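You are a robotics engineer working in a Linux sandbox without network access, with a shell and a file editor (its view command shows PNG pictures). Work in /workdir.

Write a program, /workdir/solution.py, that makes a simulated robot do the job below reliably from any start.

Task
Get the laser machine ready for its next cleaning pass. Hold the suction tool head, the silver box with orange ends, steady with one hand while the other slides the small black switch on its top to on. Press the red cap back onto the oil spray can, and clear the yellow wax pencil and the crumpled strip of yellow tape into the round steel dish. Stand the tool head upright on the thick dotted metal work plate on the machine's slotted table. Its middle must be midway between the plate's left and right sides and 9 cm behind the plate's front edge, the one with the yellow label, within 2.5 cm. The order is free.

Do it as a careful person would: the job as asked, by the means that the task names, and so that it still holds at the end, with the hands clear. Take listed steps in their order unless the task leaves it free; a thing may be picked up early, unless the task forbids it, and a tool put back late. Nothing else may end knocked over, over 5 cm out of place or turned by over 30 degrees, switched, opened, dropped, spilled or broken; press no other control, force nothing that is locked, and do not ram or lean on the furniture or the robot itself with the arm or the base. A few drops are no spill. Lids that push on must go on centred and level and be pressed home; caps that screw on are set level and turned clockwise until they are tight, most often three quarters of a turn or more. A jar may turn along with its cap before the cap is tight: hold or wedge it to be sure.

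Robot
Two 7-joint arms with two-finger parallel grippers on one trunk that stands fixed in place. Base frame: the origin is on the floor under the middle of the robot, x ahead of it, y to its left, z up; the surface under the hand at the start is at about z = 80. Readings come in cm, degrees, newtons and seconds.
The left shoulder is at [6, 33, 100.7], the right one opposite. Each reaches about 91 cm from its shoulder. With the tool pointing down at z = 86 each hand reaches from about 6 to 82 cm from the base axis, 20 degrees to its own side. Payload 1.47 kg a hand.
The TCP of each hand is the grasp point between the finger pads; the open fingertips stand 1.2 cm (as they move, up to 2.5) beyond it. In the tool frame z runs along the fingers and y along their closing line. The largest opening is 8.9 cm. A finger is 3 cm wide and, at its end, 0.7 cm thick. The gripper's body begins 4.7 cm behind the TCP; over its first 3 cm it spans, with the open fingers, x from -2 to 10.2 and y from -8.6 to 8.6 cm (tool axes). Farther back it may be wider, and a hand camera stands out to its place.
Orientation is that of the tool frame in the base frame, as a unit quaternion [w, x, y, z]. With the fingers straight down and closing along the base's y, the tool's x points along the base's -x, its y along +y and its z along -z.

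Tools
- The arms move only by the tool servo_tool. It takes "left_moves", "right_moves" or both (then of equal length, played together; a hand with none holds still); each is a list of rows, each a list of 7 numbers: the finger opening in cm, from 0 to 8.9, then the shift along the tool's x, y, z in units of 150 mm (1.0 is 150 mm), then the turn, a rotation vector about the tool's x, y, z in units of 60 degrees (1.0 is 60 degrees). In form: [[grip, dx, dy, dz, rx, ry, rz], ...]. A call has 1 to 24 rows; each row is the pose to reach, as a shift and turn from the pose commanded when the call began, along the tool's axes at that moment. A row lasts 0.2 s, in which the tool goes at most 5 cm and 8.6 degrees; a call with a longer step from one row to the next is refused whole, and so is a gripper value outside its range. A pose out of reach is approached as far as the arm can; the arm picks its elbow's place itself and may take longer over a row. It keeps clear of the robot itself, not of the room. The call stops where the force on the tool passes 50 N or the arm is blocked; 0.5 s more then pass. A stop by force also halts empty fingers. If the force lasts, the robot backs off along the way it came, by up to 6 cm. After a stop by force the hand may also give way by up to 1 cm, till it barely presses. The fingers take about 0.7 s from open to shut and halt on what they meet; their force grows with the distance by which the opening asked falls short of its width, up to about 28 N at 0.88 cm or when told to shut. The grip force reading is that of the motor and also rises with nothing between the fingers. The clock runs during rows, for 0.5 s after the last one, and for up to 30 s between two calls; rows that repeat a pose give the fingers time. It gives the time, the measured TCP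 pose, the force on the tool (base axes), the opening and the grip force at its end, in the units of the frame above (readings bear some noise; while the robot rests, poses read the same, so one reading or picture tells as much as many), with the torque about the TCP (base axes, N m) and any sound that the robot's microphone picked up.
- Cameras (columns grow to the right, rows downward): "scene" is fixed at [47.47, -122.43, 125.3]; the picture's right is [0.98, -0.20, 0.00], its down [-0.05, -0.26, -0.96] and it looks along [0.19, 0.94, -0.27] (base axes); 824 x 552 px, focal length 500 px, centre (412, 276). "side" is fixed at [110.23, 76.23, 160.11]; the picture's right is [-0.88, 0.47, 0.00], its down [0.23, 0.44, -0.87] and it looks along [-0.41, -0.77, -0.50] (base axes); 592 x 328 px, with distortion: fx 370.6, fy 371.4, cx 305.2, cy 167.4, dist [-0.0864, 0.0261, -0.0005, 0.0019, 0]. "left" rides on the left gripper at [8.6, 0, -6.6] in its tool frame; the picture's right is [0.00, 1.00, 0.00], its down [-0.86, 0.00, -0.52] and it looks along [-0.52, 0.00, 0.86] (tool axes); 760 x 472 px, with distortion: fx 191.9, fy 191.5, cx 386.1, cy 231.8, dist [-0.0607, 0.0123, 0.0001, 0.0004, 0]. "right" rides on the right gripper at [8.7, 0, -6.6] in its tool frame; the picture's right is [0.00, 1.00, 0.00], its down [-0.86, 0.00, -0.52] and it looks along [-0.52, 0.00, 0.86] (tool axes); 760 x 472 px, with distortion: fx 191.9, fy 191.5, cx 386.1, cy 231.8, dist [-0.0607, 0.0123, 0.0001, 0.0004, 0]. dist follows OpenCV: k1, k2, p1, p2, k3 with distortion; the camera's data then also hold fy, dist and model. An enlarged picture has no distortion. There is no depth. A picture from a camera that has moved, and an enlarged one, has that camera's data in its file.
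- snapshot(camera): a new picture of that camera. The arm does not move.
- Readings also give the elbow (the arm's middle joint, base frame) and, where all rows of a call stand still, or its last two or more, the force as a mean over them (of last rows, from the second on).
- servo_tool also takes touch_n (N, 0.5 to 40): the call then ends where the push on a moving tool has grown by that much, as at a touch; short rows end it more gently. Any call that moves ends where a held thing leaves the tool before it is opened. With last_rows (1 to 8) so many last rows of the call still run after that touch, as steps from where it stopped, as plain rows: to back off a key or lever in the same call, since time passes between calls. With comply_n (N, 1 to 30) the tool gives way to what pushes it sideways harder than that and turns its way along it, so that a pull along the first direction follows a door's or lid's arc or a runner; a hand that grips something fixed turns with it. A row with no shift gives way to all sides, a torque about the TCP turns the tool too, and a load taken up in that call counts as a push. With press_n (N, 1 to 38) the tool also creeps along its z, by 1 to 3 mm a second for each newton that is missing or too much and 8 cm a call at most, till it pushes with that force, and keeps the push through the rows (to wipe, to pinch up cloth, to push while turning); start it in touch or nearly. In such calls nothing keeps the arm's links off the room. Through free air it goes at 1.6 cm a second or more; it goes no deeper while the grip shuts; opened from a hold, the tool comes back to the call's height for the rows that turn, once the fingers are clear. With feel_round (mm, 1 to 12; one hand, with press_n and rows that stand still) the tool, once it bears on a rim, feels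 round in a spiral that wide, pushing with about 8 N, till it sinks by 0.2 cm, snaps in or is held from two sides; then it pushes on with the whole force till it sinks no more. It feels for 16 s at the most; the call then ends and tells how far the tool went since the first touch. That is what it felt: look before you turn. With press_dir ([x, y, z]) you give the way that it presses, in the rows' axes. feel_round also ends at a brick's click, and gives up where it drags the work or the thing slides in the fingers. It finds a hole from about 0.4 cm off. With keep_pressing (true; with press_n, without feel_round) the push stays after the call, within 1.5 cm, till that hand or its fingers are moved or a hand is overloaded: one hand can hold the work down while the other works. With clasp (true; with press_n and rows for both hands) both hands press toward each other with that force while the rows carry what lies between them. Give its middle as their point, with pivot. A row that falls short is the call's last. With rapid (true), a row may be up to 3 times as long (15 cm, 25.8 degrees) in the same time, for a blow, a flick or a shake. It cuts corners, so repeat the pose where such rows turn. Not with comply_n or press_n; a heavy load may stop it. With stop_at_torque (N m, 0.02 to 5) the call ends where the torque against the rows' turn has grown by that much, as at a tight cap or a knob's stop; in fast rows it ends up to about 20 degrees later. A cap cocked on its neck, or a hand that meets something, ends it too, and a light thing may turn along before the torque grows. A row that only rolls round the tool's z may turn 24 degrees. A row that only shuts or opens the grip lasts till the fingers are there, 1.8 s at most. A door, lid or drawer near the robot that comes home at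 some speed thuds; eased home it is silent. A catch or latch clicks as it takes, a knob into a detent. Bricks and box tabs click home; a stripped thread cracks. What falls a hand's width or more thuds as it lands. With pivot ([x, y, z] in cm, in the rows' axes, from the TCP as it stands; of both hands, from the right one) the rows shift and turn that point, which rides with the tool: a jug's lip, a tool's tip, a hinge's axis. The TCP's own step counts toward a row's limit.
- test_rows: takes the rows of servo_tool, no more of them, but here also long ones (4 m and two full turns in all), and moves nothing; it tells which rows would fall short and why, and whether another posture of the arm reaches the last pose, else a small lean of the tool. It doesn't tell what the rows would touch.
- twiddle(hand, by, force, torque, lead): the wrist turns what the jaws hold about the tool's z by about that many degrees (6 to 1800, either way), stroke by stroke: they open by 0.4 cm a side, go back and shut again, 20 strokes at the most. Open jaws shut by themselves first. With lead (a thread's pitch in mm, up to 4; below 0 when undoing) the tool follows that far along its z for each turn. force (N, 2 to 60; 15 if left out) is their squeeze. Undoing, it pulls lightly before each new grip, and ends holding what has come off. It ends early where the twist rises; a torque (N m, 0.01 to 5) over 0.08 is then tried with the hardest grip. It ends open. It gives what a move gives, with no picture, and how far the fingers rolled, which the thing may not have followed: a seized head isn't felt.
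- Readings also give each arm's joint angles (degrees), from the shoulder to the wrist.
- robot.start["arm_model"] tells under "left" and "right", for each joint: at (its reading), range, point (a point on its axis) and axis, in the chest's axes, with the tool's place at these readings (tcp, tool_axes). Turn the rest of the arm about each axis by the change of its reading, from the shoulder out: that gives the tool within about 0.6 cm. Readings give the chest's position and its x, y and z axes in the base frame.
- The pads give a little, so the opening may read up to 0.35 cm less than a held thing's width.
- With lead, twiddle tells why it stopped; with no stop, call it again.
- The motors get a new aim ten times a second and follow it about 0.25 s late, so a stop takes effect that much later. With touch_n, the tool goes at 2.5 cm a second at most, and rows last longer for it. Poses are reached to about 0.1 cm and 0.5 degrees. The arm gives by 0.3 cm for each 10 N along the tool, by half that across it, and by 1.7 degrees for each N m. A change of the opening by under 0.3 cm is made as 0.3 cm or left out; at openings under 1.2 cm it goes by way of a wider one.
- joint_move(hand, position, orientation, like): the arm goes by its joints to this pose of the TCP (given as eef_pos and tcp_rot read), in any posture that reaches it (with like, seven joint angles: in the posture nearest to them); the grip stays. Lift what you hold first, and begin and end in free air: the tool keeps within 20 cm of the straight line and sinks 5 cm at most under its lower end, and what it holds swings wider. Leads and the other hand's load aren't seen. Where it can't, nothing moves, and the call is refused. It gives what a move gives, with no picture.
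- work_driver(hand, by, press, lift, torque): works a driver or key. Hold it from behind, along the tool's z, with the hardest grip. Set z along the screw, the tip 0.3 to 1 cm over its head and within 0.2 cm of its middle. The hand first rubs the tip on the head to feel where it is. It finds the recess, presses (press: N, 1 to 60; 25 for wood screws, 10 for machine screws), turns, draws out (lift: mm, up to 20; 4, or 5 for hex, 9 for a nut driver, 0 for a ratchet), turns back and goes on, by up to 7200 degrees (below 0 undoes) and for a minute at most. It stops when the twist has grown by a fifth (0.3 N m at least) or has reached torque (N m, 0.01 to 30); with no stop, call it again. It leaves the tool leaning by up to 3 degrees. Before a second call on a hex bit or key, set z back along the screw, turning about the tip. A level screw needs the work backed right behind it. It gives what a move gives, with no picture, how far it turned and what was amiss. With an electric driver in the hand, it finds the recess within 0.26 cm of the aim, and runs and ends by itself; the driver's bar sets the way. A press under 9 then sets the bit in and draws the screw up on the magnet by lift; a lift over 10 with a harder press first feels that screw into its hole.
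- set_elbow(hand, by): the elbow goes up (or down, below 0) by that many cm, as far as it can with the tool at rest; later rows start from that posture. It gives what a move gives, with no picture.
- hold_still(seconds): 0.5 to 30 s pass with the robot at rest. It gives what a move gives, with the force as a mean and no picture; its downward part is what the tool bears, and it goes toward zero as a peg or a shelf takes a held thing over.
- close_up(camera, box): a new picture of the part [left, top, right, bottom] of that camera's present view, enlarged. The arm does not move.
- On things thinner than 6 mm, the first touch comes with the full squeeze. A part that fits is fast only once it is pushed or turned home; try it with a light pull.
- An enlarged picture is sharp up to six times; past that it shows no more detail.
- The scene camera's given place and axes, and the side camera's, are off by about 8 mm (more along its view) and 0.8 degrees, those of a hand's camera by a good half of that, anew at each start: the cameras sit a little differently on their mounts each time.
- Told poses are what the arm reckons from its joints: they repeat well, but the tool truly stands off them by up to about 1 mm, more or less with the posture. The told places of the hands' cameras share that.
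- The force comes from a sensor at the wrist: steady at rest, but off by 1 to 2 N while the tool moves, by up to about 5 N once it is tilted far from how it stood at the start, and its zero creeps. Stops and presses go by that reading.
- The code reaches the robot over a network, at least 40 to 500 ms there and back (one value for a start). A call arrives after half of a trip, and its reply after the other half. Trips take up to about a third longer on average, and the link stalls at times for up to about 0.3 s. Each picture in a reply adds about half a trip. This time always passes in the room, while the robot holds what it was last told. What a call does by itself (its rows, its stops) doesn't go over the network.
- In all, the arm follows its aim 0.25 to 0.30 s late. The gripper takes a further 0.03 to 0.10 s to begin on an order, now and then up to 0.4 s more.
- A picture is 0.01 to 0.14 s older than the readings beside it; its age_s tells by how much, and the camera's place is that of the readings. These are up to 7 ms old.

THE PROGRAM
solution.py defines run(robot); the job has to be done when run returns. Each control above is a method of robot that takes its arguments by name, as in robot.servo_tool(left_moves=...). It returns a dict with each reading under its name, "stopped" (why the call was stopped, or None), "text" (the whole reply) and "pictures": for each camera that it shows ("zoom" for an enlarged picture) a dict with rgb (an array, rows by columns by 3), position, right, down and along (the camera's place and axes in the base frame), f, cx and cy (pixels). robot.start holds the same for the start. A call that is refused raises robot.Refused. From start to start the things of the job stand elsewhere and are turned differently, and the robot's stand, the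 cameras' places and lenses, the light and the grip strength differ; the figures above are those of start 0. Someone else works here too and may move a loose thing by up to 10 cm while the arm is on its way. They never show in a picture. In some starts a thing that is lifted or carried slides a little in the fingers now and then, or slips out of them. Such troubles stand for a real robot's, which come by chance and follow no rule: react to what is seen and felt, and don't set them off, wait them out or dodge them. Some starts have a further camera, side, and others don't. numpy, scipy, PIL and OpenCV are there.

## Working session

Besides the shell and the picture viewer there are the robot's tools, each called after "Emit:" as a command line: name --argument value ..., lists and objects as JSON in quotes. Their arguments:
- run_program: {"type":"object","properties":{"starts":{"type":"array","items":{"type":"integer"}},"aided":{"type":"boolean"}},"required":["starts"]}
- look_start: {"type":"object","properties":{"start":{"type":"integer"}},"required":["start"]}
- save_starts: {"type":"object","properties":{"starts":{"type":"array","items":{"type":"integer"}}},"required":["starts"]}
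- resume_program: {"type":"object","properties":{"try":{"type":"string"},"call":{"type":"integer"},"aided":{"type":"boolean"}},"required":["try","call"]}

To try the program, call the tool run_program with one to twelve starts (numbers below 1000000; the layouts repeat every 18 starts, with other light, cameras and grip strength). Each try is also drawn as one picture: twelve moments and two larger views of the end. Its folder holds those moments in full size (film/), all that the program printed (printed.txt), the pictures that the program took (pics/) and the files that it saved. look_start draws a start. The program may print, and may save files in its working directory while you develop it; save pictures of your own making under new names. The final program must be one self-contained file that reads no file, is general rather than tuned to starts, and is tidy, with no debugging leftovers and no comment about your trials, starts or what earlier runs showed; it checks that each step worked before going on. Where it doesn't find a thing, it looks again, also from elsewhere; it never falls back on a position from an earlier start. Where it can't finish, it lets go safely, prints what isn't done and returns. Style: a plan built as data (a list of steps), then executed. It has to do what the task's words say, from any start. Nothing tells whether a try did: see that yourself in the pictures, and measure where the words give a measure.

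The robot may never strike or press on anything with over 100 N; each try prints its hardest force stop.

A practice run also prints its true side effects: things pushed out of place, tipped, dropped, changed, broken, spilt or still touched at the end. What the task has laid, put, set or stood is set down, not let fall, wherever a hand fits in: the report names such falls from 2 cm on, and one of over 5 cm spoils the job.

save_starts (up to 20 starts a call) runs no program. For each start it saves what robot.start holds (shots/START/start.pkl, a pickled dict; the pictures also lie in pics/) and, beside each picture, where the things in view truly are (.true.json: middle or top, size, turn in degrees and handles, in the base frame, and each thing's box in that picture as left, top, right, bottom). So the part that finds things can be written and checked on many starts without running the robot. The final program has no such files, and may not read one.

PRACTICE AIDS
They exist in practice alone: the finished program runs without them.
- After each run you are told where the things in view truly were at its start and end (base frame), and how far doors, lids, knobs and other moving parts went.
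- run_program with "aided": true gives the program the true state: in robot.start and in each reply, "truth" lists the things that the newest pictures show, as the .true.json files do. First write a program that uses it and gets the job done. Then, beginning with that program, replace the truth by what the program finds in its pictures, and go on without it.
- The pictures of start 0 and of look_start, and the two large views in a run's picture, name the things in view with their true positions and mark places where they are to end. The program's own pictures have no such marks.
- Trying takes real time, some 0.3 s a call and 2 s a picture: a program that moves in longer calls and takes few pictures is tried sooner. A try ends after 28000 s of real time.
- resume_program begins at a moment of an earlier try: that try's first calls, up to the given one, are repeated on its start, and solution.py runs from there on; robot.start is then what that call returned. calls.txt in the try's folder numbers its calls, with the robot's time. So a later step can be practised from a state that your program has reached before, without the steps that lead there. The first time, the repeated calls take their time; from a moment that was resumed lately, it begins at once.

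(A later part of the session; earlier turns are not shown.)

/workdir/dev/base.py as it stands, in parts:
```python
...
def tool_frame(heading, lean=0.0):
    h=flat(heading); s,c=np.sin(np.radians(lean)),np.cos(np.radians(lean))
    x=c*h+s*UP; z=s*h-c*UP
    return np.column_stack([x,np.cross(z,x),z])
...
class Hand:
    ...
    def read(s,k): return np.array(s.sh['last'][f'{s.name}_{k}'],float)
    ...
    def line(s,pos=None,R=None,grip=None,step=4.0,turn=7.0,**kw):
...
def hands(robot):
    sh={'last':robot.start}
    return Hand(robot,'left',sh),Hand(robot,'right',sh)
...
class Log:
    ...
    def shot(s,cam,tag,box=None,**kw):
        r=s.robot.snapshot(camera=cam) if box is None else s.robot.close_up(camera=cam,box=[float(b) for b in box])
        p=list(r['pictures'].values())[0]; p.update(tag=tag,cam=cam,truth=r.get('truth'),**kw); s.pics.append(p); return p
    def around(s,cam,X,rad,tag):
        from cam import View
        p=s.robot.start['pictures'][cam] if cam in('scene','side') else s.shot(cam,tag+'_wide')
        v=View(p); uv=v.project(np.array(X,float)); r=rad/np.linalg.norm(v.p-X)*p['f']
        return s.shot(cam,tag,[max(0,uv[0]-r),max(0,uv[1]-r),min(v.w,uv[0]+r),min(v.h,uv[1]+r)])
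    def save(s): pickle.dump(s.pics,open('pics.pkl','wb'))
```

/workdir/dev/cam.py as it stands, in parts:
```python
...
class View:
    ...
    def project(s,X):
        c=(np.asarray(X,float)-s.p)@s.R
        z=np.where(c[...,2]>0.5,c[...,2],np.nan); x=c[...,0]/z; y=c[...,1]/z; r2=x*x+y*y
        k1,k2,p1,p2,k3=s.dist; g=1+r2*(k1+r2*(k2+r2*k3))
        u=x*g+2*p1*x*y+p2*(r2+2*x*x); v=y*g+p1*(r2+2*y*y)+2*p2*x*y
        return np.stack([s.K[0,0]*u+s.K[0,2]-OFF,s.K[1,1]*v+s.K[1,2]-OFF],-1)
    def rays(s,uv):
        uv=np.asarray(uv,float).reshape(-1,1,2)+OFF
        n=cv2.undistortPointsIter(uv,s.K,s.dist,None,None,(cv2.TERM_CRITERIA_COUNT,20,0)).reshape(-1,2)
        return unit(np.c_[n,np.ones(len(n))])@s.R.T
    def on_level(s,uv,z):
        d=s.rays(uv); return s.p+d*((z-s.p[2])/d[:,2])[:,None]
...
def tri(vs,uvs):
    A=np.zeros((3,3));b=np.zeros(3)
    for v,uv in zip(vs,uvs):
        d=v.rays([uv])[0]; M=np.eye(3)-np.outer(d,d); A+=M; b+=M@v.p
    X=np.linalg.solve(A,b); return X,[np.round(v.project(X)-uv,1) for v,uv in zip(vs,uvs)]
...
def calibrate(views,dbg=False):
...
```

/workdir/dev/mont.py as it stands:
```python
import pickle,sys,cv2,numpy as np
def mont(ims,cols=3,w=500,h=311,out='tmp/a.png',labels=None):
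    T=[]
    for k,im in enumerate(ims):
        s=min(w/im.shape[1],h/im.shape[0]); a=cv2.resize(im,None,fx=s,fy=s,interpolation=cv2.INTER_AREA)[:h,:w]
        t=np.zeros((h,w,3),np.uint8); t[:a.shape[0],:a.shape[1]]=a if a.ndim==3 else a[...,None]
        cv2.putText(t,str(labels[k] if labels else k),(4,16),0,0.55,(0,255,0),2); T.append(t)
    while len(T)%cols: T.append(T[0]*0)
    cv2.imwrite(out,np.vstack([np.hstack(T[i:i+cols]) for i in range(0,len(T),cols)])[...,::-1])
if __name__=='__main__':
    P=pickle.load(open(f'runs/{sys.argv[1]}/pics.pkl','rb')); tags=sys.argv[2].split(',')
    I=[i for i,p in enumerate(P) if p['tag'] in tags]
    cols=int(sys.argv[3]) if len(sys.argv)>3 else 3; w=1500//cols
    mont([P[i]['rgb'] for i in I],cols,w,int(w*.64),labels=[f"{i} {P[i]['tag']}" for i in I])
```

View /workdir/tmp/a.png

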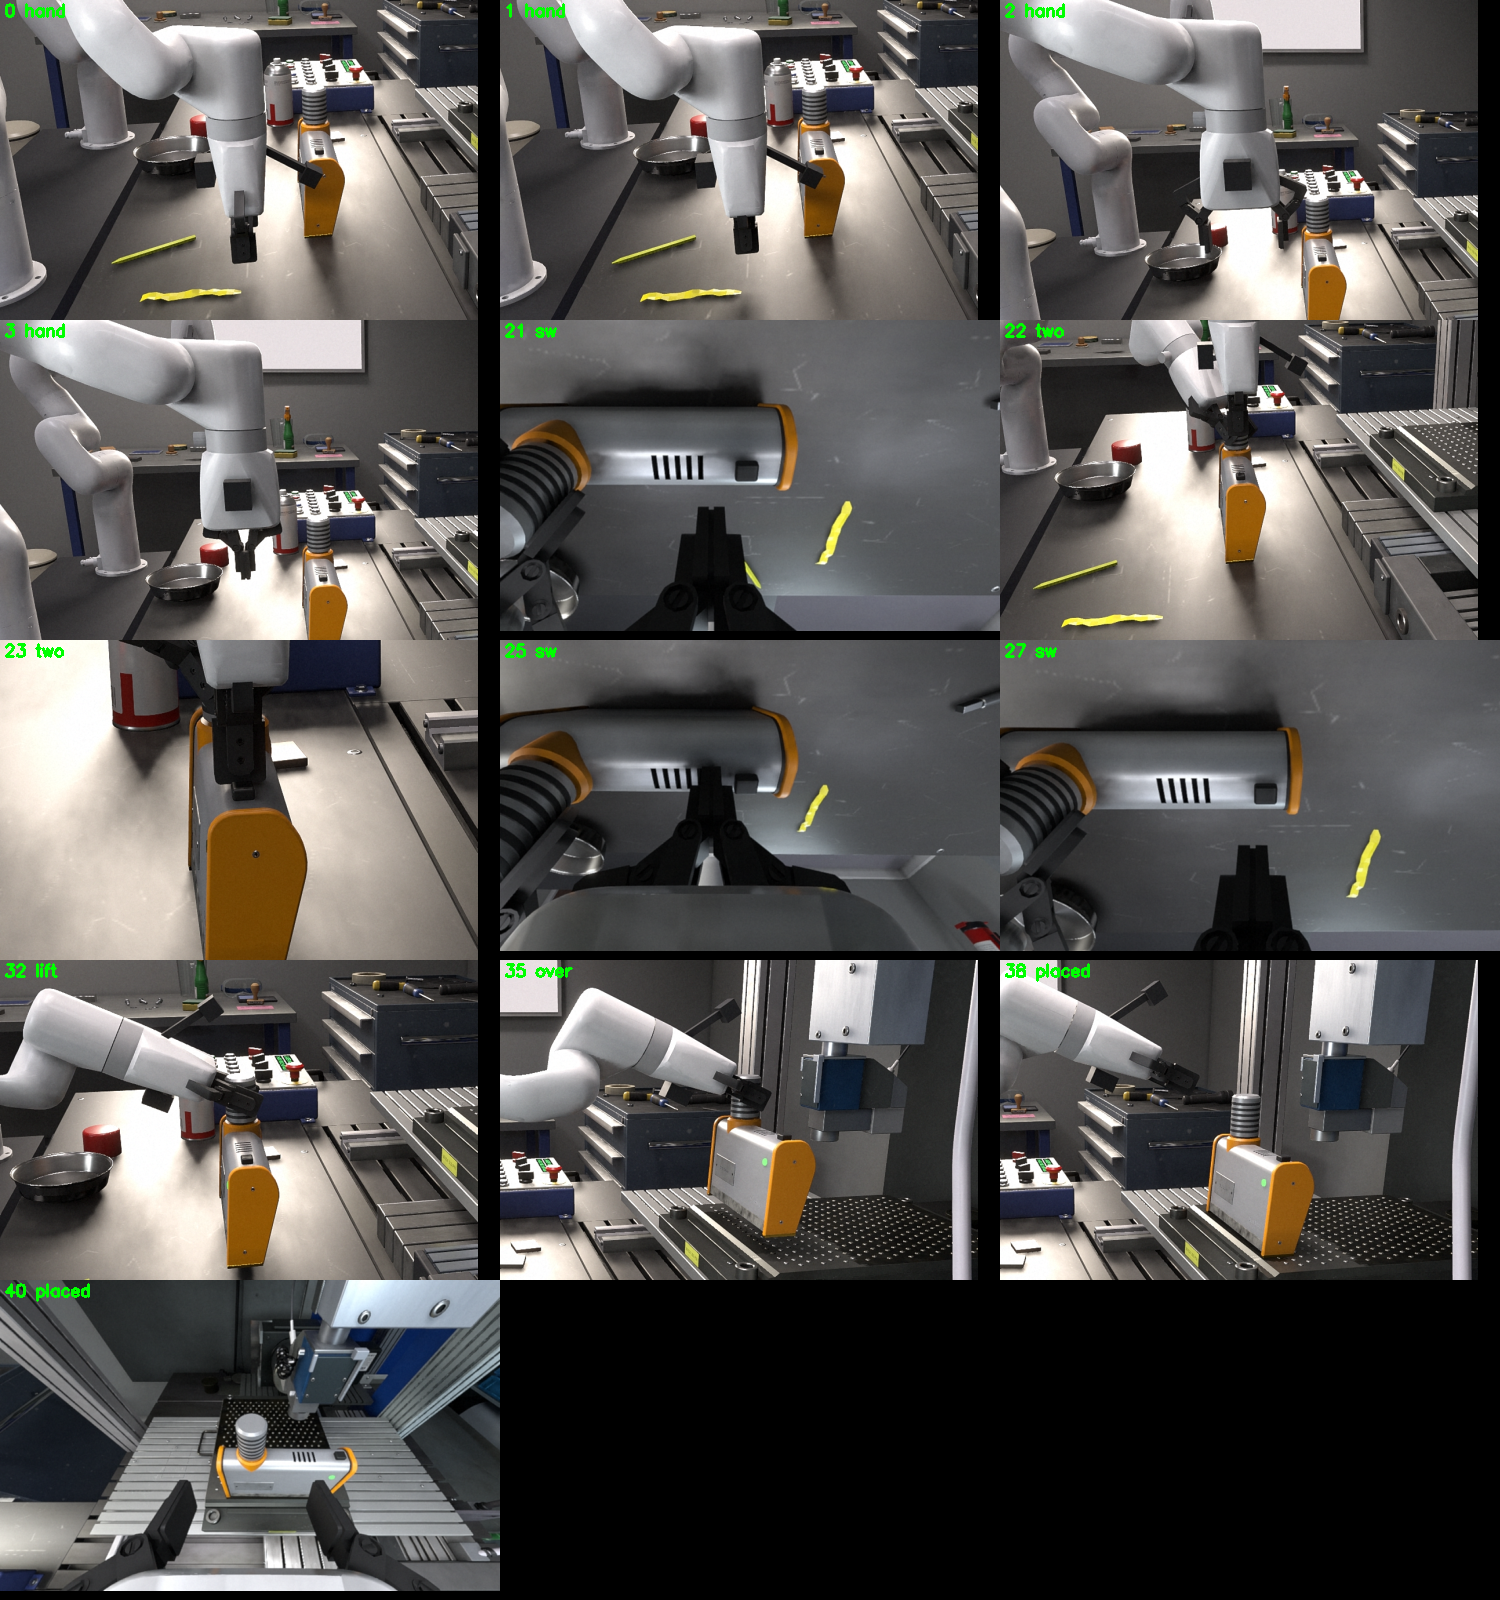

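```bash
cd /workdir; cp runs/004_start0/pics.pkl data/head0.pkl; cat > solution.py <<'EOF'
import sys; sys.path.insert(0,'/workdir/dev')
from base import *
def run(robot):
    L,R=hands(robot); g=Log(robot); f=open('log.txt','w')
    def P(*a): print(*a,[l for l in L.sh['last']['text'].split('\n') if 'heard' in l],file=f,flush=True)
    T={t['name']:t for t in robot.start['truth']}
    R.line([30,-35,120],tool_frame(90))
    can=np.array(T['penetrating oil can']['centre']); cap=np.array([32,14.2,82.3]); dish=np.array(T['steel parts dish']['centre'])
    g.shot('left','cal')
    L.line([38,14,112],tool_frame(-90)); g.shot('left','cal')
    for p,hd,lean in ((can+[-12,0,20],0,40),(can+[-3,0,18],0,25),(can+[0,-12,14],70,50),(can+[0,0,16],-30,0)):
        L.line(p,tool_frame(hd,lean)); g.shot('left','cal'); g.around('left',can+[0,0,4],10,'can')
    F=tool_frame(-90)
    L.line(cap+[0,0,22],F); g.around('left',cap,10,'cap')
    L.line(cap+[0,0,8],F); g.around('left',cap,8,'cap')
    L.line([*cap[:2],83.6],F,step=1.5,touch_n=4); P(L); g.around('left',cap,6,'cap')
    L.line(grip=6.8);P(L);L.line(grip=6.2); P(L); L.line(grip=5.8); P(L)
    L.line([*cap[:2],104]); P(L); g.around('left',L.pos,6,'cap')
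    L.line([*can[:2],102]); g.around('left',L.pos,8,'cap'); g.around('side',L.pos-[0,0,5],12,'cap')
    L.line([*can[:2],93],step=0.4,touch_n=2); P(L); g.around('side',L.pos-[0,0,5],12,'cap')
    for k in range(16):
        L.line(L.pos+[0,0,-0.15]); P(L.pos,L.read('force'),L.read('grip_width'))
        if L.read('force')[2]>30: break
    g.around('side',L.pos-[0,0,5],12,'cap')
    L.line(L.pos+[0,0,0.5]);P(L);L.line(L.pos+[0,0,0.5]);P(L);L.line(L.pos+[0,0,-0.5]);P(L)
    L.line(grip=8.9); L.line(L.pos+[0,0,10]); g.around('left',can+[0,0,8],8,'cap');g.around('side',can+[0,0,8],12,'cap')
    L.line([30,35,120])
    for name,dy,off in (('wax pencil',90,2),('crumpled tape',0,-2)):
        c=np.array(T[name]['centre']); hd=(T[name]['yaw']+dy+90)%180-90; F=tool_frame(hd)
        R.line(c+[0,0,25],F,grip=3.5); g.around('right',c,12,'strip');R.line(c+[0,0,9],F); g.around('right',c,10,'strip')
        R.line(c+[0,0,3.5]); R.line(c+[0,0,1],step=0.3,touch_n=2); P(R); R.line(R.pos+[0,0,0.15]); R.line(grip=0); P(R)
        R.line(R.pos+[0,0,10]);P(R); g.around('right',R.pos,10,'strip')
        R.line(dish+[0,off,14],tool_frame(0)); g.around('right',dish,12,'strip')
        R.line(dish+[0,off,3]); R.line(dish+[0,off,-1],step=0.3,touch_n=2); P(R)
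        R.line(R.pos+[0,0,0.2],grip=2.2); R.line(R.pos+[0,0,20]); g.around('right',dish,12,'strip')
    g.save()
EOF
```

```text
(no output)
```

Emit:
run_program --starts '[0]' --aided true

```text
start 0: the program ran to its end; ended at 124 s after 111 calls; force stops 0; side effects: none; picture: runs/005_start0/film.png
truly, at the start (base frame, cm): suction tool head middle [54.4, -26.8, 89.7], turned -90.0 degrees; tool head switch middle [54.2, -34.6, 92.8], slid to 0.0 (shut 0.0, open 0.9); penetrating oil can middle [48.9, 21.1, 88.1], turned 148.0 degrees; wax pencil middle [29.7, -37.8, 80.4], turned 118.0 degrees; steel parts dish middle [28.0, -4.2, 82.1], turned -8.0 degrees; crumpled tape middle [36.1, -50.3, 80.2], turned 176.0 degrees; metal work plate middle [103.6, -28.2, 92.0], turned -90.0 degrees
truly, at the end (base frame, cm): suction tool head middle [54.4, -26.8, 89.7], turned -90.0 degrees; tool head switch middle [54.2, -34.6, 92.8], slid to 0.0 (shut 0.0, open 0.9); penetrating oil can middle [48.7, 21.1, 88.1], turned 148.0 degrees; wax pencil middle [27.9, -2.9, 81.8], turned 93.0 degrees; steel parts dish middle [28.0, -4.4, 82.1], turned -6.0 degrees; crumpled tape middle [27.9, -4.8, 82.1], turned 176.0 degrees; metal work plate middle [103.6, -28.2, 92.0], turned -90.0 degrees; lid middle [48.7, 21.1, 95.3], turned -90.0 degrees; sooty test piece middle [56.5, -0.8, 80.4], turned -102.0 degrees; load key middle [52.8, 32.0, 88.1], slid to -0.0 (shut 0.0, open 0.4); park key middle [52.8, 38.5, 88.1], slid to -0.0 (shut 0.0, open 0.4); stop key middle [52.8, 48.5, 88.1], slid to -0.0 (shut 0.0, open 0.4); head up key middle [57.4, 34.9, 88.1], slid to -0.0 (shut 0.0, open 0.4); head down key middle [57.4, 39.2, 88.1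], slid to -0.0 (shut 0.0, open 0.4); chuck turn key middle [57.4, 30.6, 88.1], slid to -0.0 (shut 0.0, open 0.4); table in key middle [57.4, 43.5, 88.1], slid to -0.0 (shut 0.0, open 0.4)
truly, parts that move: tool head switch slides from 0 (shut) to 9 (open) mm: 0 at the start, 0 to 0 on the way, 0 at the end; load key slides from 0 (shut) to 4 (open) mm: -0 at the start, -0 to -0 on the way, -0 at the end; chuck turn key slides from 0 (shut) to 4 (open) mm: -0 at the start, -0 to -0 on the way, -0 at the end; head up key slides from 0 (shut) to 4 (open) mm: -0 at the start, -0 to -0 on the way, -0 at the end; park key slides from 0 (shut) to 4 (open) mm: -0 at the start, -0 to -0 on the way, -0 at the end; power dial turns from 0 (shut) to 120 (open) degrees: 60 at the start, 60 to 60 on the way, 60 at the end; head down key slides from 0 (shut) to 4 (open) mm: -0 at the start, -0 to -0 on the way, -0 at the end; table in key slides from 0 (shut) to 4 (open) mm: -0 at the start, -0 to -0 on the way, -0 at the end
```

```bash
cd /workdir; sed 's/ q\[[^]]*\]//; s/  */ /g; s/stopped in row.*tool got/TOUCH/' runs/005_start0/log.txt; cp runs/005_start0/pics.pkl data/cap0.pkl; python3 dev/mont.py 005_start0 can,cap,strip 4
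```

```text
left p[32.08 14.17 83.62] el[ 0.28 29.71 129.69] F[ 0.2 -0.2 0.1] M[0.04 0. 0. ] w8.87 gf0.0 stop=None []
left p[32.05 14.15 83.61] el[ 0.28 29.71 129.69] F[ 0. -0.1 0. ] M[ 0.02 -0.01 0. ] w6.8 gf0.1 stop=None []
left p[32.05 14.15 83.63] el[ 0.28 29.71 129.69] F[-0.2 0.2 0.3] M[ 0. -0.02 0.01] w6.39 gf5.1 stop=None []
left p[32.05 14.15 83.66] el[ 0.28 29.71 129.69] F[0.1 0.1 0.8] M[0. 0.04 0. ] w6.19 gf10.5 stop=None []
left p[ 31.94 14.28 103.89] el[ -7.4 30.5 127.11] F[ 0.2 0.1 -0.3] M[-0.01 0.01 0. ] w6.19 gf10.8 stop=None []
left p[48.86 21.1 96.71] el[ 8.58 31.3 130.3 ] F[ 0.7 -0.1 0. ] M[-0.01 -0.02 0. ] w6.6 gf18.2 stop=TOUCH []
[48.87 21.09 96.7 ] [0. 0. 1.9] 6.6 []
[48.89 21.09 96.69] [-1.1 0.3 5.8] 6.6 []
[48.89 21.08 96.69] [0. 0.2 6.9] 6.6 []
[48.94 21.09 96.67] [-0.9 0.4 10.5] 6.6 []
[48.95 21.07 96.56] [-1.4 0.6 10.8] 6.6 ['heard: snap']
[48.96 21.07 96.56] [-2. 0.7 12.3] 6.6 []
[48.94 21.07 96.43] [-3.3 0.9 13.9] 6.6 []
[48.97 21.06 96.4 ] [-4. 1.3 15. ] 6.6 []
[48.97 21.06 96.19] [-3. 1. 13.7] 6.6 []
[49.03 21.04 96.11] [-3.9 1.1 15.1] 6.6 []
[48.98 21.04 95.91] [-3.2 0.5 14.3] 6.6 []
[48.98 21. 95.74] [-3.4 0.7 13. ] 6.6 []
[48.99 21. 95.66] [-3.1 -0.2 15.3] 6.6 []
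[48.97 21. 95.45] [-1.8 0.4 13.9] 6.6 []
[48.99 21.01 95.22] [-3.4 -0.9 13.1] 6.6 []
[48.98 21. 95.16] [-2.3 0.3 14.5] 6.6 []
left p[48.96 21. 95.17] el[ 8.99 31.31 130.31] F[ 1.6 -0.5 6.2] M[ 0. -0.07 -0.01] w6.6 gf18.4 stop=None []
left p[48.84 21.03 95.17] el[ 8.99 31.31 130.31] F[ 0.7 -0.1 -1.4] M[ 0. -0.15 0. ] w6.6 gf18.3 stop=None []
left p[48.84 21.02 95.17] el[ 8.99 31.41 130.31] F[-2.7 0.6 6.7] M[0.03 0.12 0.01] w6.6 gf19.1 stop=None []
right p[ 29.61 -37.82 82.44] el[ -6.32 -35.91 127.6 ] F[ 0. -0.2 1.4] M[0.01 0.07 0. ] w3.47 gf0.1 stop=TOUCH []
right p[ 29.65 -37.82 82.52] el[ -6.5 -35.9 127.59] F[ 0.3 -0.1 0. ] M[0.01 0.05 0. ] w0.85 gf27.8 stop=None []
right p[ 29.63 -37.73 92.52] el[-12.39 -36.2 123.92] F[ 0.5 -0.4 -0.1] M[0.05 0.07 0.01] w0.85 gf28.0 stop=None []
right p[27.94 -2.23 84.28] el[ 5.5 -29.71 130.29] F[ 0.4 -1. 0.6] M[0.02 0.04 0.01] w0.82 gf28.7 stop=TOUCH []
right p[ 36.18 -50.25 82.4 ] el[ 5.4 -35.81 130.3 ] F[ 0.4 -0.2 0.3] M[0.02 0.06 0. ] w3.43 gf0.1 stop=TOUCH []
right p[ 36.15 -50.25 82.51] el[ 5.29 -35.79 130.3 ] F[ 0.1 -0.4 0. ] M[ 0.05 0.02 -0.01] w1.39 gf27.9 stop=None []
right p[ 36.08 -50.28 92.52] el[ -1.59 -35.31 129.4 ] F[ 0.2 -0.1 -0.1] M[ 0. 0.04 -0.01] w1.39 gf28.2 stop=None []
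right p[27.96 -6.09 85.46] el[ 2.18 -32. 130.21] F[-0.4 0.1 0.6] M[0.07 0.06 0.01] w1.39 gf27.7 stop=TOUCH []
```

View /workdir/tmp/a.png

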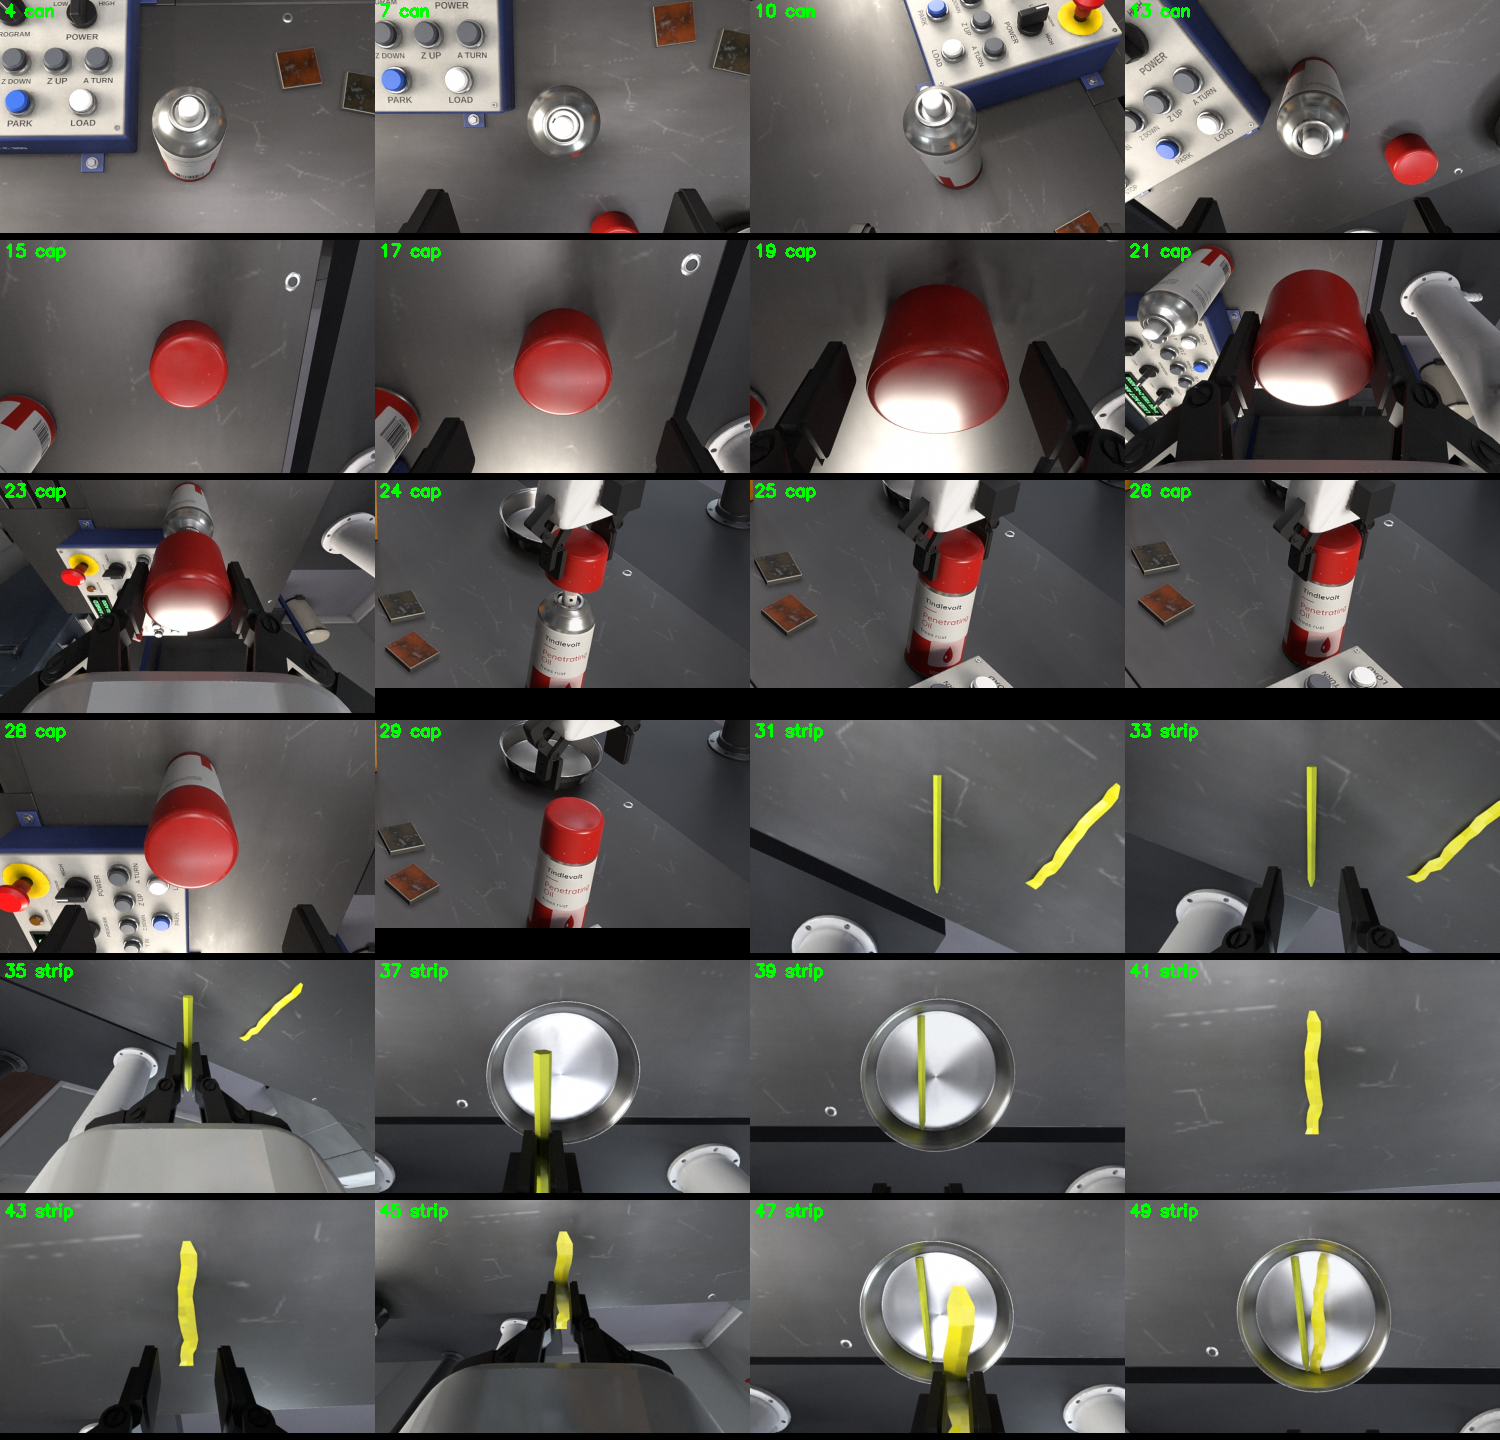

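```bash
cd /workdir; sed -n 33,48p runs/005_start0/calls.txt | tr '\n' ';'; cat > solution.py <<'EOF'
import sys; sys.path.insert(0,'/workdir/dev')
from base import *
def run(robot):
    f=open('log.txt','w')
    if 'arm_model' not in robot.start: robot.start.update(arm_model=pickle.load(open('/workdir/shots/0/start.pkl','rb'))['arm_model']); print('no model')
    L,R=hands(robot); g=Log(robot); L.grip=5.6
    def P(*a): print(*a,[l for l in L.sh['last']['text'].split('\n') if 'heard' in l],file=f,flush=True)
    can=np.array([48.9,21.1,0])
    for off in ((0,0.8),(0.8,0),(0,0.5),(0.5,0),(0,-0.3)):
        T={t['name']:t for t in robot.snapshot(camera='left')['truth']}; can=np.array(T['penetrating oil can']['centre'])*[1,1,0]
        L.line(can+[*off,102]); P('OFF',off,can)
        L.line(can+[*off,95],step=0.4,touch_n=2); P(L.pos,L.read('force'),L.read('moment'),L.read('grip_width'))
        for k in range(2):
            L.line(L.pos+[0,0,-1],step=0.1,touch_n=3); P(L.pos,L.read('force'),L.read('moment'),L.read('grip_width'))
        g.around('side',L.pos-[0,0,5],12,'cap')
        L.line(L.pos+[0,0,5],step=1); P(L.read('force'))
    g.save()
EOF
```

```text
33 39.1 s servo_tool;34 39.3 s snapshot;35 39.6 s close_up;36 42.3 s servo_tool;37 42.5 s snapshot;38 42.9 s close_up;39 43.3 s close_up;40 47.3 s servo_tool;41 47.6 s close_up;42 48.7 s servo_tool;43 49.6 s servo_tool;44 50.6 s servo_tool;45 51.5 s servo_tool;46 52.5 s servo_tool;47 53.6 s servo_tool;48 54.6 s servo_tool;
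```

Emit:
resume_program --try "005_start0" --call 36 --aided true

```text
start 0: the program crashed; ended at 52 s after 5 calls; force stops 0; side effects: lubricant/cap is still touched; picture: runs/006_start0/film.png
truly, at the start (base frame, cm): suction tool head middle [54.4, -26.8, 89.7], turned -90.0 degrees; tool head switch middle [54.2, -34.6, 92.8], slid to 0.0 (shut 0.0, open 0.9); penetrating oil can middle [48.9, 21.1, 88.1], turned 148.0 degrees; wax pencil middle [29.7, -37.8, 80.4], turned 118.0 degrees; steel parts dish middle [28.0, -4.2, 82.1], turned -8.0 degrees; crumpled tape middle [36.1, -50.3, 80.2], turned 176.0 degrees; metal work plate middle [103.6, -28.2, 92.0], turned -90.0 degrees
truly, at the end (base frame, cm): suction tool head middle [54.4, -26.8, 89.7], turned -90.0 degrees; tool head switch middle [54.2, -34.6, 92.8], slid to 0.0 (shut 0.0, open 0.9); penetrating oil can middle [48.9, 21.3, 88.1], turned 148.0 degrees; wax pencil middle [29.7, -37.8, 80.4], turned 118.0 degrees; steel parts dish middle [28.0, -4.2, 82.1], turned -8.0 degrees; crumpled tape middle [36.1, -50.3, 80.2], turned 176.0 degrees; metal work plate middle [103.6, -28.2, 92.0], turned -90.0 degrees; lid middle [48.8, 21.9, 95.9], turned -90.0 degrees; load key middle [52.8, 32.0, 88.1], slid to -0.0 (shut 0.0, open 0.4); chuck turn key middle [57.4, 30.6, 88.1], slid to -0.0 (shut 0.0, open 0.4); head up key middle [57.4, 34.9, 88.1], slid to -0.0 (shut 0.0, open 0.4); park key middle [52.8, 38.5, 88.1], slid to -0.0 (shut 0.0, open 0.4); power dial middle [62.9, 32.5, 88.3], turned to 60.0 degrees (shut 0.0, open 120.0); head down key middle [57.4, 39.2, 88.1], slid to -0.0 (shut 0.0, open 0.4); emergency stop middle [69.2, 31.7, 90.0],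 slid to 0.0 (shut 0.0, open 0.7); program dial middle [63.2, 40.1, 88.3], turned to 0.0 degrees (shut 0.0, open 90.0)
truly, parts that move: tool head switch slides from 0 (shut) to 9 (open) mm: 0 at the start, 0 to 0 on the way, 0 at the end; load key slides from 0 (shut) to 4 (open) mm: -0 at the start, -0 to -0 on the way, -0 at the end; chuck turn key slides from 0 (shut) to 4 (open) mm: -0 at the start, -0 to -0 on the way, -0 at the end; head up key slides from 0 (shut) to 4 (open) mm: -0 at the start, -0 to -0 on the way, -0 at the end; park key slides from 0 (shut) to 4 (open) mm: -0 at the start, -0 to -0 on the way, -0 at the end; power dial turns from 0 (shut) to 120 (open) degrees: 60 at the start, 60 to 60 on the way, 60 at the end; head down key slides from 0 (shut) to 4 (open) mm: -0 at the start, -0 to -0 on the way, -0 at the end; table in key slides from 0 (shut) to 4 (open) mm: -0 at the start, -0 to -0 on the way, -0 at the end
Traceback (most recent call last):
  File "solution.py", line 15, in run
    g.around('side',L.pos-[0,0,5],12,'cap')
    ~~~~~~~~^^^^^^^^^^^^^^^^^^^^^^^^^^^^^^^
  File "/workdir/dev/base.py", line 77, in around
    p=s.robot.start['pictures'][cam] if cam in('scene','side') else s.shot(cam,tag+'_wide')
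      ~~~~~~~~~~~~~~~~~~~~~~~~~^^^^^
KeyError: 'side'
```

```bash
cd /workdir; sed -i "s/p=s.robot.start\['pictures'\]\[cam\] if cam in('scene','side') else s.shot(cam,tag+'_wide')/p=s.robot.start['pictures'][cam] if cam in('scene','side') and cam in s.robot.start['pictures'] else s.shot(cam,tag+'_wide')/" dev/base.py
```

```text
(no output)
```

Emit:
resume_program --try "005_start0" --call 36 --aided true

```text
start 0: the program ran to its end; ended at 96 s after 40 calls; force stops 0; side effects: lubricant/cap is still touched; picture: runs/007_start0/film.png
truly, at the start (base frame, cm): suction tool head middle [54.4, -26.8, 89.7], turned -90.0 degrees; tool head switch middle [54.2, -34.6, 92.8], slid to 0.0 (shut 0.0, open 0.9); penetrating oil can middle [48.9, 21.1, 88.1], turned 148.0 degrees; wax pencil middle [29.7, -37.8, 80.4], turned 118.0 degrees; steel parts dish middle [28.0, -4.2, 82.1], turned -8.0 degrees; crumpled tape middle [36.1, -50.3, 80.2], turned 176.0 degrees; metal work plate middle [103.6, -28.2, 92.0], turned -90.0 degrees
truly, at the end (base frame, cm): suction tool head middle [54.4, -26.8, 89.7], turned -90.0 degrees; tool head switch middle [54.2, -34.6, 92.8], slid to 0.0 (shut 0.0, open 0.9); penetrating oil can middle [49.1, 21.1, 88.1], turned 146.0 degrees; wax pencil middle [29.7, -37.8, 80.4], turned 118.0 degrees; steel parts dish middle [28.0, -4.2, 82.1], turned -8.0 degrees; crumpled tape middle [36.1, -50.3, 80.2], turned 176.0 degrees; metal work plate middle [103.6, -28.2, 92.0], turned -90.0 degrees; lid middle [49.0, 20.9, 100.4], turned -90.0 degrees; load key middle [52.8, 32.0, 88.1], slid to -0.0 (shut 0.0, open 0.4); chuck turn key middle [57.4, 30.6, 88.1], slid to -0.0 (shut 0.0, open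 0.4); head up key middle [57.4, 34.9, 88.1], slid to -0.0 (shut 0.0, open 0.4); power dial middle [62.9, 32.5, 88.3], turned to 60.0 degrees (shut 0.0, open 120.0); park key middle [52.8, 38.5, 88.1], slid to -0.0 (shut 0.0, open 0.4); head down key middle [57.4, 39.2, 88.1], slid to -0.0 (shut 0.0, open 0.4); emergency stop middle [69.2, 31.7, 90.0], slid to 0.0 (shut 0.0, open 0.7); program dial middle [63.2, 40.1, 88.3], turned to 0.0 degrees (shut 0.0, open 90.0)
truly, parts that move: tool head switch slides from 0 (shut) to 9 (open) mm: 0 at the start, 0 to 0 on the way, 0 at the end; load key slides from 0 (shut) to 4 (open) mm: -0 at the start, -0 to -0 on the way, -0 at the end; chuck turn key slides from 0 (shut) to 4 (open) mm: -0 at the start, -0 to -0 on the way, -0 at the end; head up key slides from 0 (shut) to 4 (open) mm: -0 at the start, -0 to -0 on the way, -0 at the end; power dial turns from 0 (shut) to 120 (open) degrees: 60 at the start, 60 to 60 on the way, 60 at the end; park key slides from 0 (shut) to 4 (open) mm: -0 at the start, -0 to -0 on the way, -0 at the end; head down key slides from 0 (shut) to 4 (open) mm: -0 at the start, -0 to -0 on the way, -0 at the end; emergency stop slides from 0 (shut) to 7 (open) mm: 0 at the start, 0 to 0 on the way, 0 at the end
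```

```bash
cd /workdir; cat runs/007_start0/log.txt; python3 dev/mont.py 007_start0 cap 5
```

```text
OFF (0, 0.8) [48.9 21.1  0. ] []
[48.88 21.83 97.45] [-0.2 -0.4  0. ] [-0.04  0.    0.  ] 6.6 []
[48.89 21.88 97.33] [ 0.2 -0.5  0.1] [-0.07  0.01  0.  ] 6.6 []
[48.89 21.75 97.29] [ 0.1 -1.   0.7] [-0.06  0.    0.01] 6.6 []
[-0.1  0.  -0.5] []
OFF (0.8, 0) [48.9 21.1  0. ] []
[49.72 21.12 97.52] [ 0.   0.  -0.2] [ 0.01 -0.01  0.  ] 6.6 []
[49.73 21.11 97.48] [-0.7 -0.1  0. ] [0.02 0.04 0.  ] 6.6 []
[49.69 21.11 97.39] [-0.7  0.2  0.1] [-0.01  0.04  0.01] 6.6 []
[ 0.   0.  -0.4] []
OFF (0, 0.5) [48.9 21.1  0. ] []
[48.94 21.55 97.07] [-0.2 -0.2  0. ] [ 0.   -0.04  0.  ] 6.6 []
[48.97 21.44 96.93] [-0.1 -1.   0.5] [-0.02  0.    0.  ] 6.6 []
[48.92 21.47 96.78] [-0.1 -0.8 -0.1] [-0.01  0.02  0.  ] 6.6 []
[0. 0. 0.] []
OFF (0.5, 0) [48.9 21.2  0. ] []
[49.37 21.13 97.02] [ 0.2 -0.2 -0.2] [0.04 0.02 0.  ] 6.6 []
[49.35 21.13 96.84] [ 0.2  0.2 -0.2] [-0.02  0.03  0.  ] 6.6 []
[49.36 21.12 96.83] [-0.6  0.1  0.3] [0.02 0.01 0.02] 6.6 []
[ 0.   0.1 -0.7] []
OFF (0, -0.3) [49.1 21.2  0. ] []
[49.12 20.94 96.72] [-0.2  0.2  0. ] [ 0.06 -0.01  0.01] 6.6 []
[49.13 20.94 96.72] [0.1 0.7 0.4] [0.04 0.03 0.  ] 6.6 []
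[49.13 20.94 96.72] [0.  0.5 0.4] [0.   0.02 0.  ] 6.6 []
[ 0.2  0.1 -0.4] []
```

```bash
cd /workdir; cat > tmp/h1.py <<'EOF'
import sys; sys.path.insert(0,'dev')
import pickle,cam
from cam import *
from mont import mont
np.set_printoptions(precision=2,suppress=True)
P=pickle.load(open('data/head0.pkl','rb')); P3=pickle.load(open(f'runs/003_start0/pics.pkl','rb')); PC=pickle.load(open('data/cap0.pkl','rb'))
# pixel convention: raw against zoom
for i in (6,9,12):
    a=View(P[i-1]); b=View(P[i])
    g=np.mgrid[:b.h,:b.w]; uv=np.stack([g[1].ravel(),g[0].ravel()],1)
    m=a.project(b.p+20*b.rays(uv)).reshape(b.h,b.w,2).astype(np.float32)
    A=cv2.remap(cv2.cvtColor(a.rgb,7),m[...,0],m[...,1],cv2.INTER_CUBIC).astype(np.float32); B=cv2.cvtColor(b.rgb,7).astype(np.float32)
    W=np.eye(2,3,dtype=np.float32); _,W=cv2.findTransformECC(A,B,W,cv2.MOTION_TRANSLATION); print(W[:,2]/(b.K[0,0]/a.K[0,0]),b.K[0,0]/a.K[0,0])
mr=calibrate([View(p) for p in P3+P[:16] if p['cam']=='right' and p['tag'] in('cal','plate')],True)
ml=calibrate([View(p) for p in P3+PC if p['cam']=='left' and p['tag'] in('cal','plate')],True)
pickle.dump(dict(left=ml,right=mr),open('data/mount0.pkl','wb'))
mont([p['rgb'] for p in P if p['tag']=='head'],2,760,473)
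EOF
python3 tmp/h1.py
```

```text
[0.15 0.09] 2.1834288692027095
[0.03 0.11] 2.037519541427827
[0.07 0.1 ] 2.156852527357999
6186 1767 0.072 [-0.03  0.35 -0.26] [ 0.17  0.11 -0.17] sd [0.01 0.01 0.01 0.01 0.01 0.01]
7563 3744 0.046 [ 0.14 -0.39 -0.19] [-0.1  -0.43  0.15] sd [0.01 0.01 0.01 0.01 0.01 0.01]
```

View /workdir/tmp/a.png

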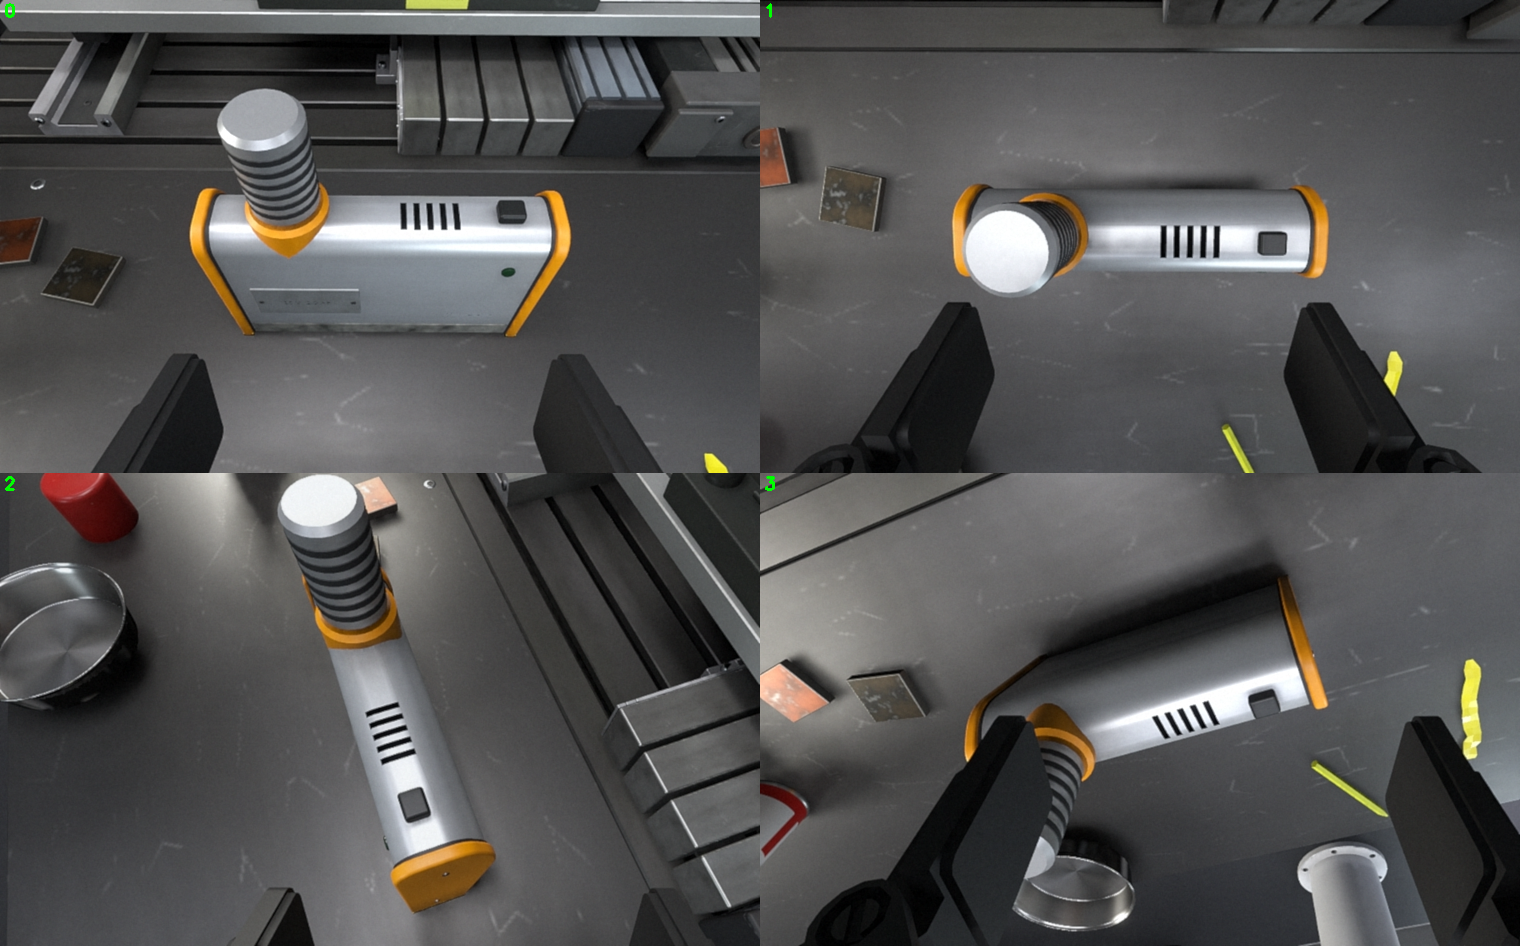

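```bash
cd /workdir; cat > tmp/h2.py <<'EOF'
import sys; sys.path.insert(0,'dev')
import pickle,cam,json
from cam import *
from mont import mont
np.set_printoptions(precision=2,suppress=True,linewidth=200)
P=pickle.load(open('data/head0.pkl','rb')); M=pickle.load(open('data/mount0.pkl','rb'))
p=json.load(open('runs/002_start0/pics/005_zoom.json')); p['rgb']=cv2.imread('runs/002_start0/pics/005_zoom.png')[...,::-1]
v=View(p); uv=np.array([(318,498),(319,312),(323,299),(333,292),(350,289),(385,289),(405,296),(418,312),(426,335),(427,352),(424,366),(394,491)],float)
d=v.rays(uv); X=v.p+d*((-38.05-v.p[1])/d[:,1])[:,None]; print((X-[X[1,0]+3.25,0,X[0,2]])[:,[0,2]].T)
Z=[View(p,M['right']) for p in P if p['tag']=='head']; O=np.array([54.4,-26.8,80])
def T(name,**k):
    vs=[];uv=[]
    for a,(u,v) in k.items():
        i=int(a[1]); vs.append(Z[i]); uv.append((u-760*(i%2),v-473*(i//2)))
    X,e=tri(vs,np.array(uv,float)); print(name,X-O,np.abs(e).max())
T('stubtop',z0=(262,114),z1=(1007,251),z2=(321,501))
T('switch top',z0=(512,209),z1=(1273,243),z2=(414,803),z3=(1265,706))
T('vent',z0=(430,216.5),z1=(1190,241.5),z2=(391,734),z3=(1186,720))
T('led',z0=(508,272),z2=(386,842))
T('foot front sw',z0=(514,335),z2=(414,912))
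print(Z[0].on_level([(244,334),(254,334),(505,335),(514,335)],80.15)-O, Z[3].on_level([(1285-760,577-473)],80.15)-O)
print(Z[1].on_level([(1258-760,243),(1288-760,243),(1273-760,231),(1273-760,255)],93.2)-O)
print(Z[1].on_level([(965-760,251),(1049-760,251),(1007-760,210)],99.4)-O)
print(Z[1].on_level([(1088-760,232),(1314-760,240),(1329-760,240),(953-760,235)],92.9)-O)
print(Z[0].on_level([(245,210),(329,207),(288,239)],93.3)-O)
EOF
python3 tmp/h2.py
```

```text
[[-3.73 -3.25 -3.   -2.45 -1.51  0.41  1.51  2.21  2.63  2.66  2.48  0.59]
 [ 0.   11.24 11.98 12.35 12.46 12.31 11.82 10.81  9.4   8.38  7.55 -0.01]]
stubtop [ 0.19  5.6  19.29] 1.1
switch top [-0.27 -7.77 13.  ] 1.2
vent [-0.28 -2.99 12.27] 1.7
led [-2.53 -8.16  9.45] 0.2
foot front sw [ -3.06 -11.19  -0.09] 0.2
[[ -3.23  11.17   0.15]
 [ -3.23  10.35   0.15]
 [ -3.17 -10.37   0.15]
 [ -3.17 -11.12   0.15]] [[  0.94 -10.89   0.15]]
[[-0.23 -6.81 13.2 ]
 [-0.23 -8.55 13.2 ]
 [ 0.47 -7.65 13.2 ]
 [-0.93 -7.71 13.2 ]]
[[ 0.16  7.37 19.4 ]
 [ 0.17  3.84 19.4 ]
 [ 1.89  5.55 19.4 ]]
[[  0.34   3.07  12.9 ]
 [ -0.08 -10.18  12.9 ]
 [ -0.08 -11.06  12.9 ]
 [  0.13  11.    12.9 ]]
[[-0.74  7.84 13.3 ]
 [-0.48  3.   13.3 ]
 [-2.74  5.14 13.3 ]]
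```

Emit:
save_starts --starts '[18,19,20,21,22,23,24,25,26,27,28,29,30,31,32,33,34,35]'

```text
shots/18: start.pkl, pics/000_scene.true.json, pics/000_right.true.json, pics/000_left.true.json, pics/000_side.true.json
shots/19: start.pkl, pics/000_scene.true.json, pics/000_right.true.json, pics/000_left.true.json, pics/000_side.true.json
shots/20: start.pkl, pics/000_scene.true.json, pics/000_right.true.json, pics/000_left.true.json, pics/000_side.true.json
shots/21: start.pkl, pics/000_scene.true.json, pics/000_right.true.json, pics/000_left.true.json, pics/000_side.true.json
shots/22: start.pkl, pics/000_scene.true.json, pics/000_right.true.json, pics/000_left.true.json, pics/000_side.true.json
shots/23: start.pkl, pics/000_scene.true.json, pics/000_right.true.json, pics/000_left.true.json, pics/000_side.true.json
shots/24: start.pkl, pics/000_scene.true.json, pics/000_right.true.json, pics/000_left.true.json, pics/000_side.true.json
shots/25: start.pkl, pics/000_scene.true.json, pics/000_right.true.json, pics/000_left.true.json, pics/000_side.true.json
shots/26: start.pkl, pics/000_scene.true.json, pics/000_right.true.json, pics/000_left.true.json, pics/000_side.true.json
shots/27: start.pkl, pics/000_scene.true.json, pics/000_right.true.json, pics/000_left.true.json, pics/000_side.true.json
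shots/28: start.pkl, pics/000_scene.true.json, pics/000_right.true.json, pics/000_left.true.json, pics/000_side.true.json
shots/29: start.pkl, pics/000_scene.true.json, pics/000_right.true.json, pics/000_left.true.json, pics/000_side.true.json
shots/30: start.pkl, pics/000_scene.true.json, pics/000_right.true.json, pics/000_left.true.json, pics/000_side.true.json
shots/31: start.pkl, pics/000_scene.true.json, pics/000_right.true.json, pics/000_left.true.json, pics/000_side.true.json
shots/32: start.pkl, pics/000_scene.true.json, pics/000_right.true.json, pics/000_left.true.json, pics/000_side.true.json
shots/33: start.pkl, pics/000_scene.true.json, pics/000_right.true.json, pics/000_left.true.json, pics/000_side.true.json
shots/34: start.pkl, pics/000_scene.true.json, pics/000_right.true.json, pics/000_left.true.json, pics/000_side.true.json
shots/35: start.pkl, pics/000_scene.true.json, pics/000_right.true.json, pics/000_left.true.json, pics/000_side.true.json
```

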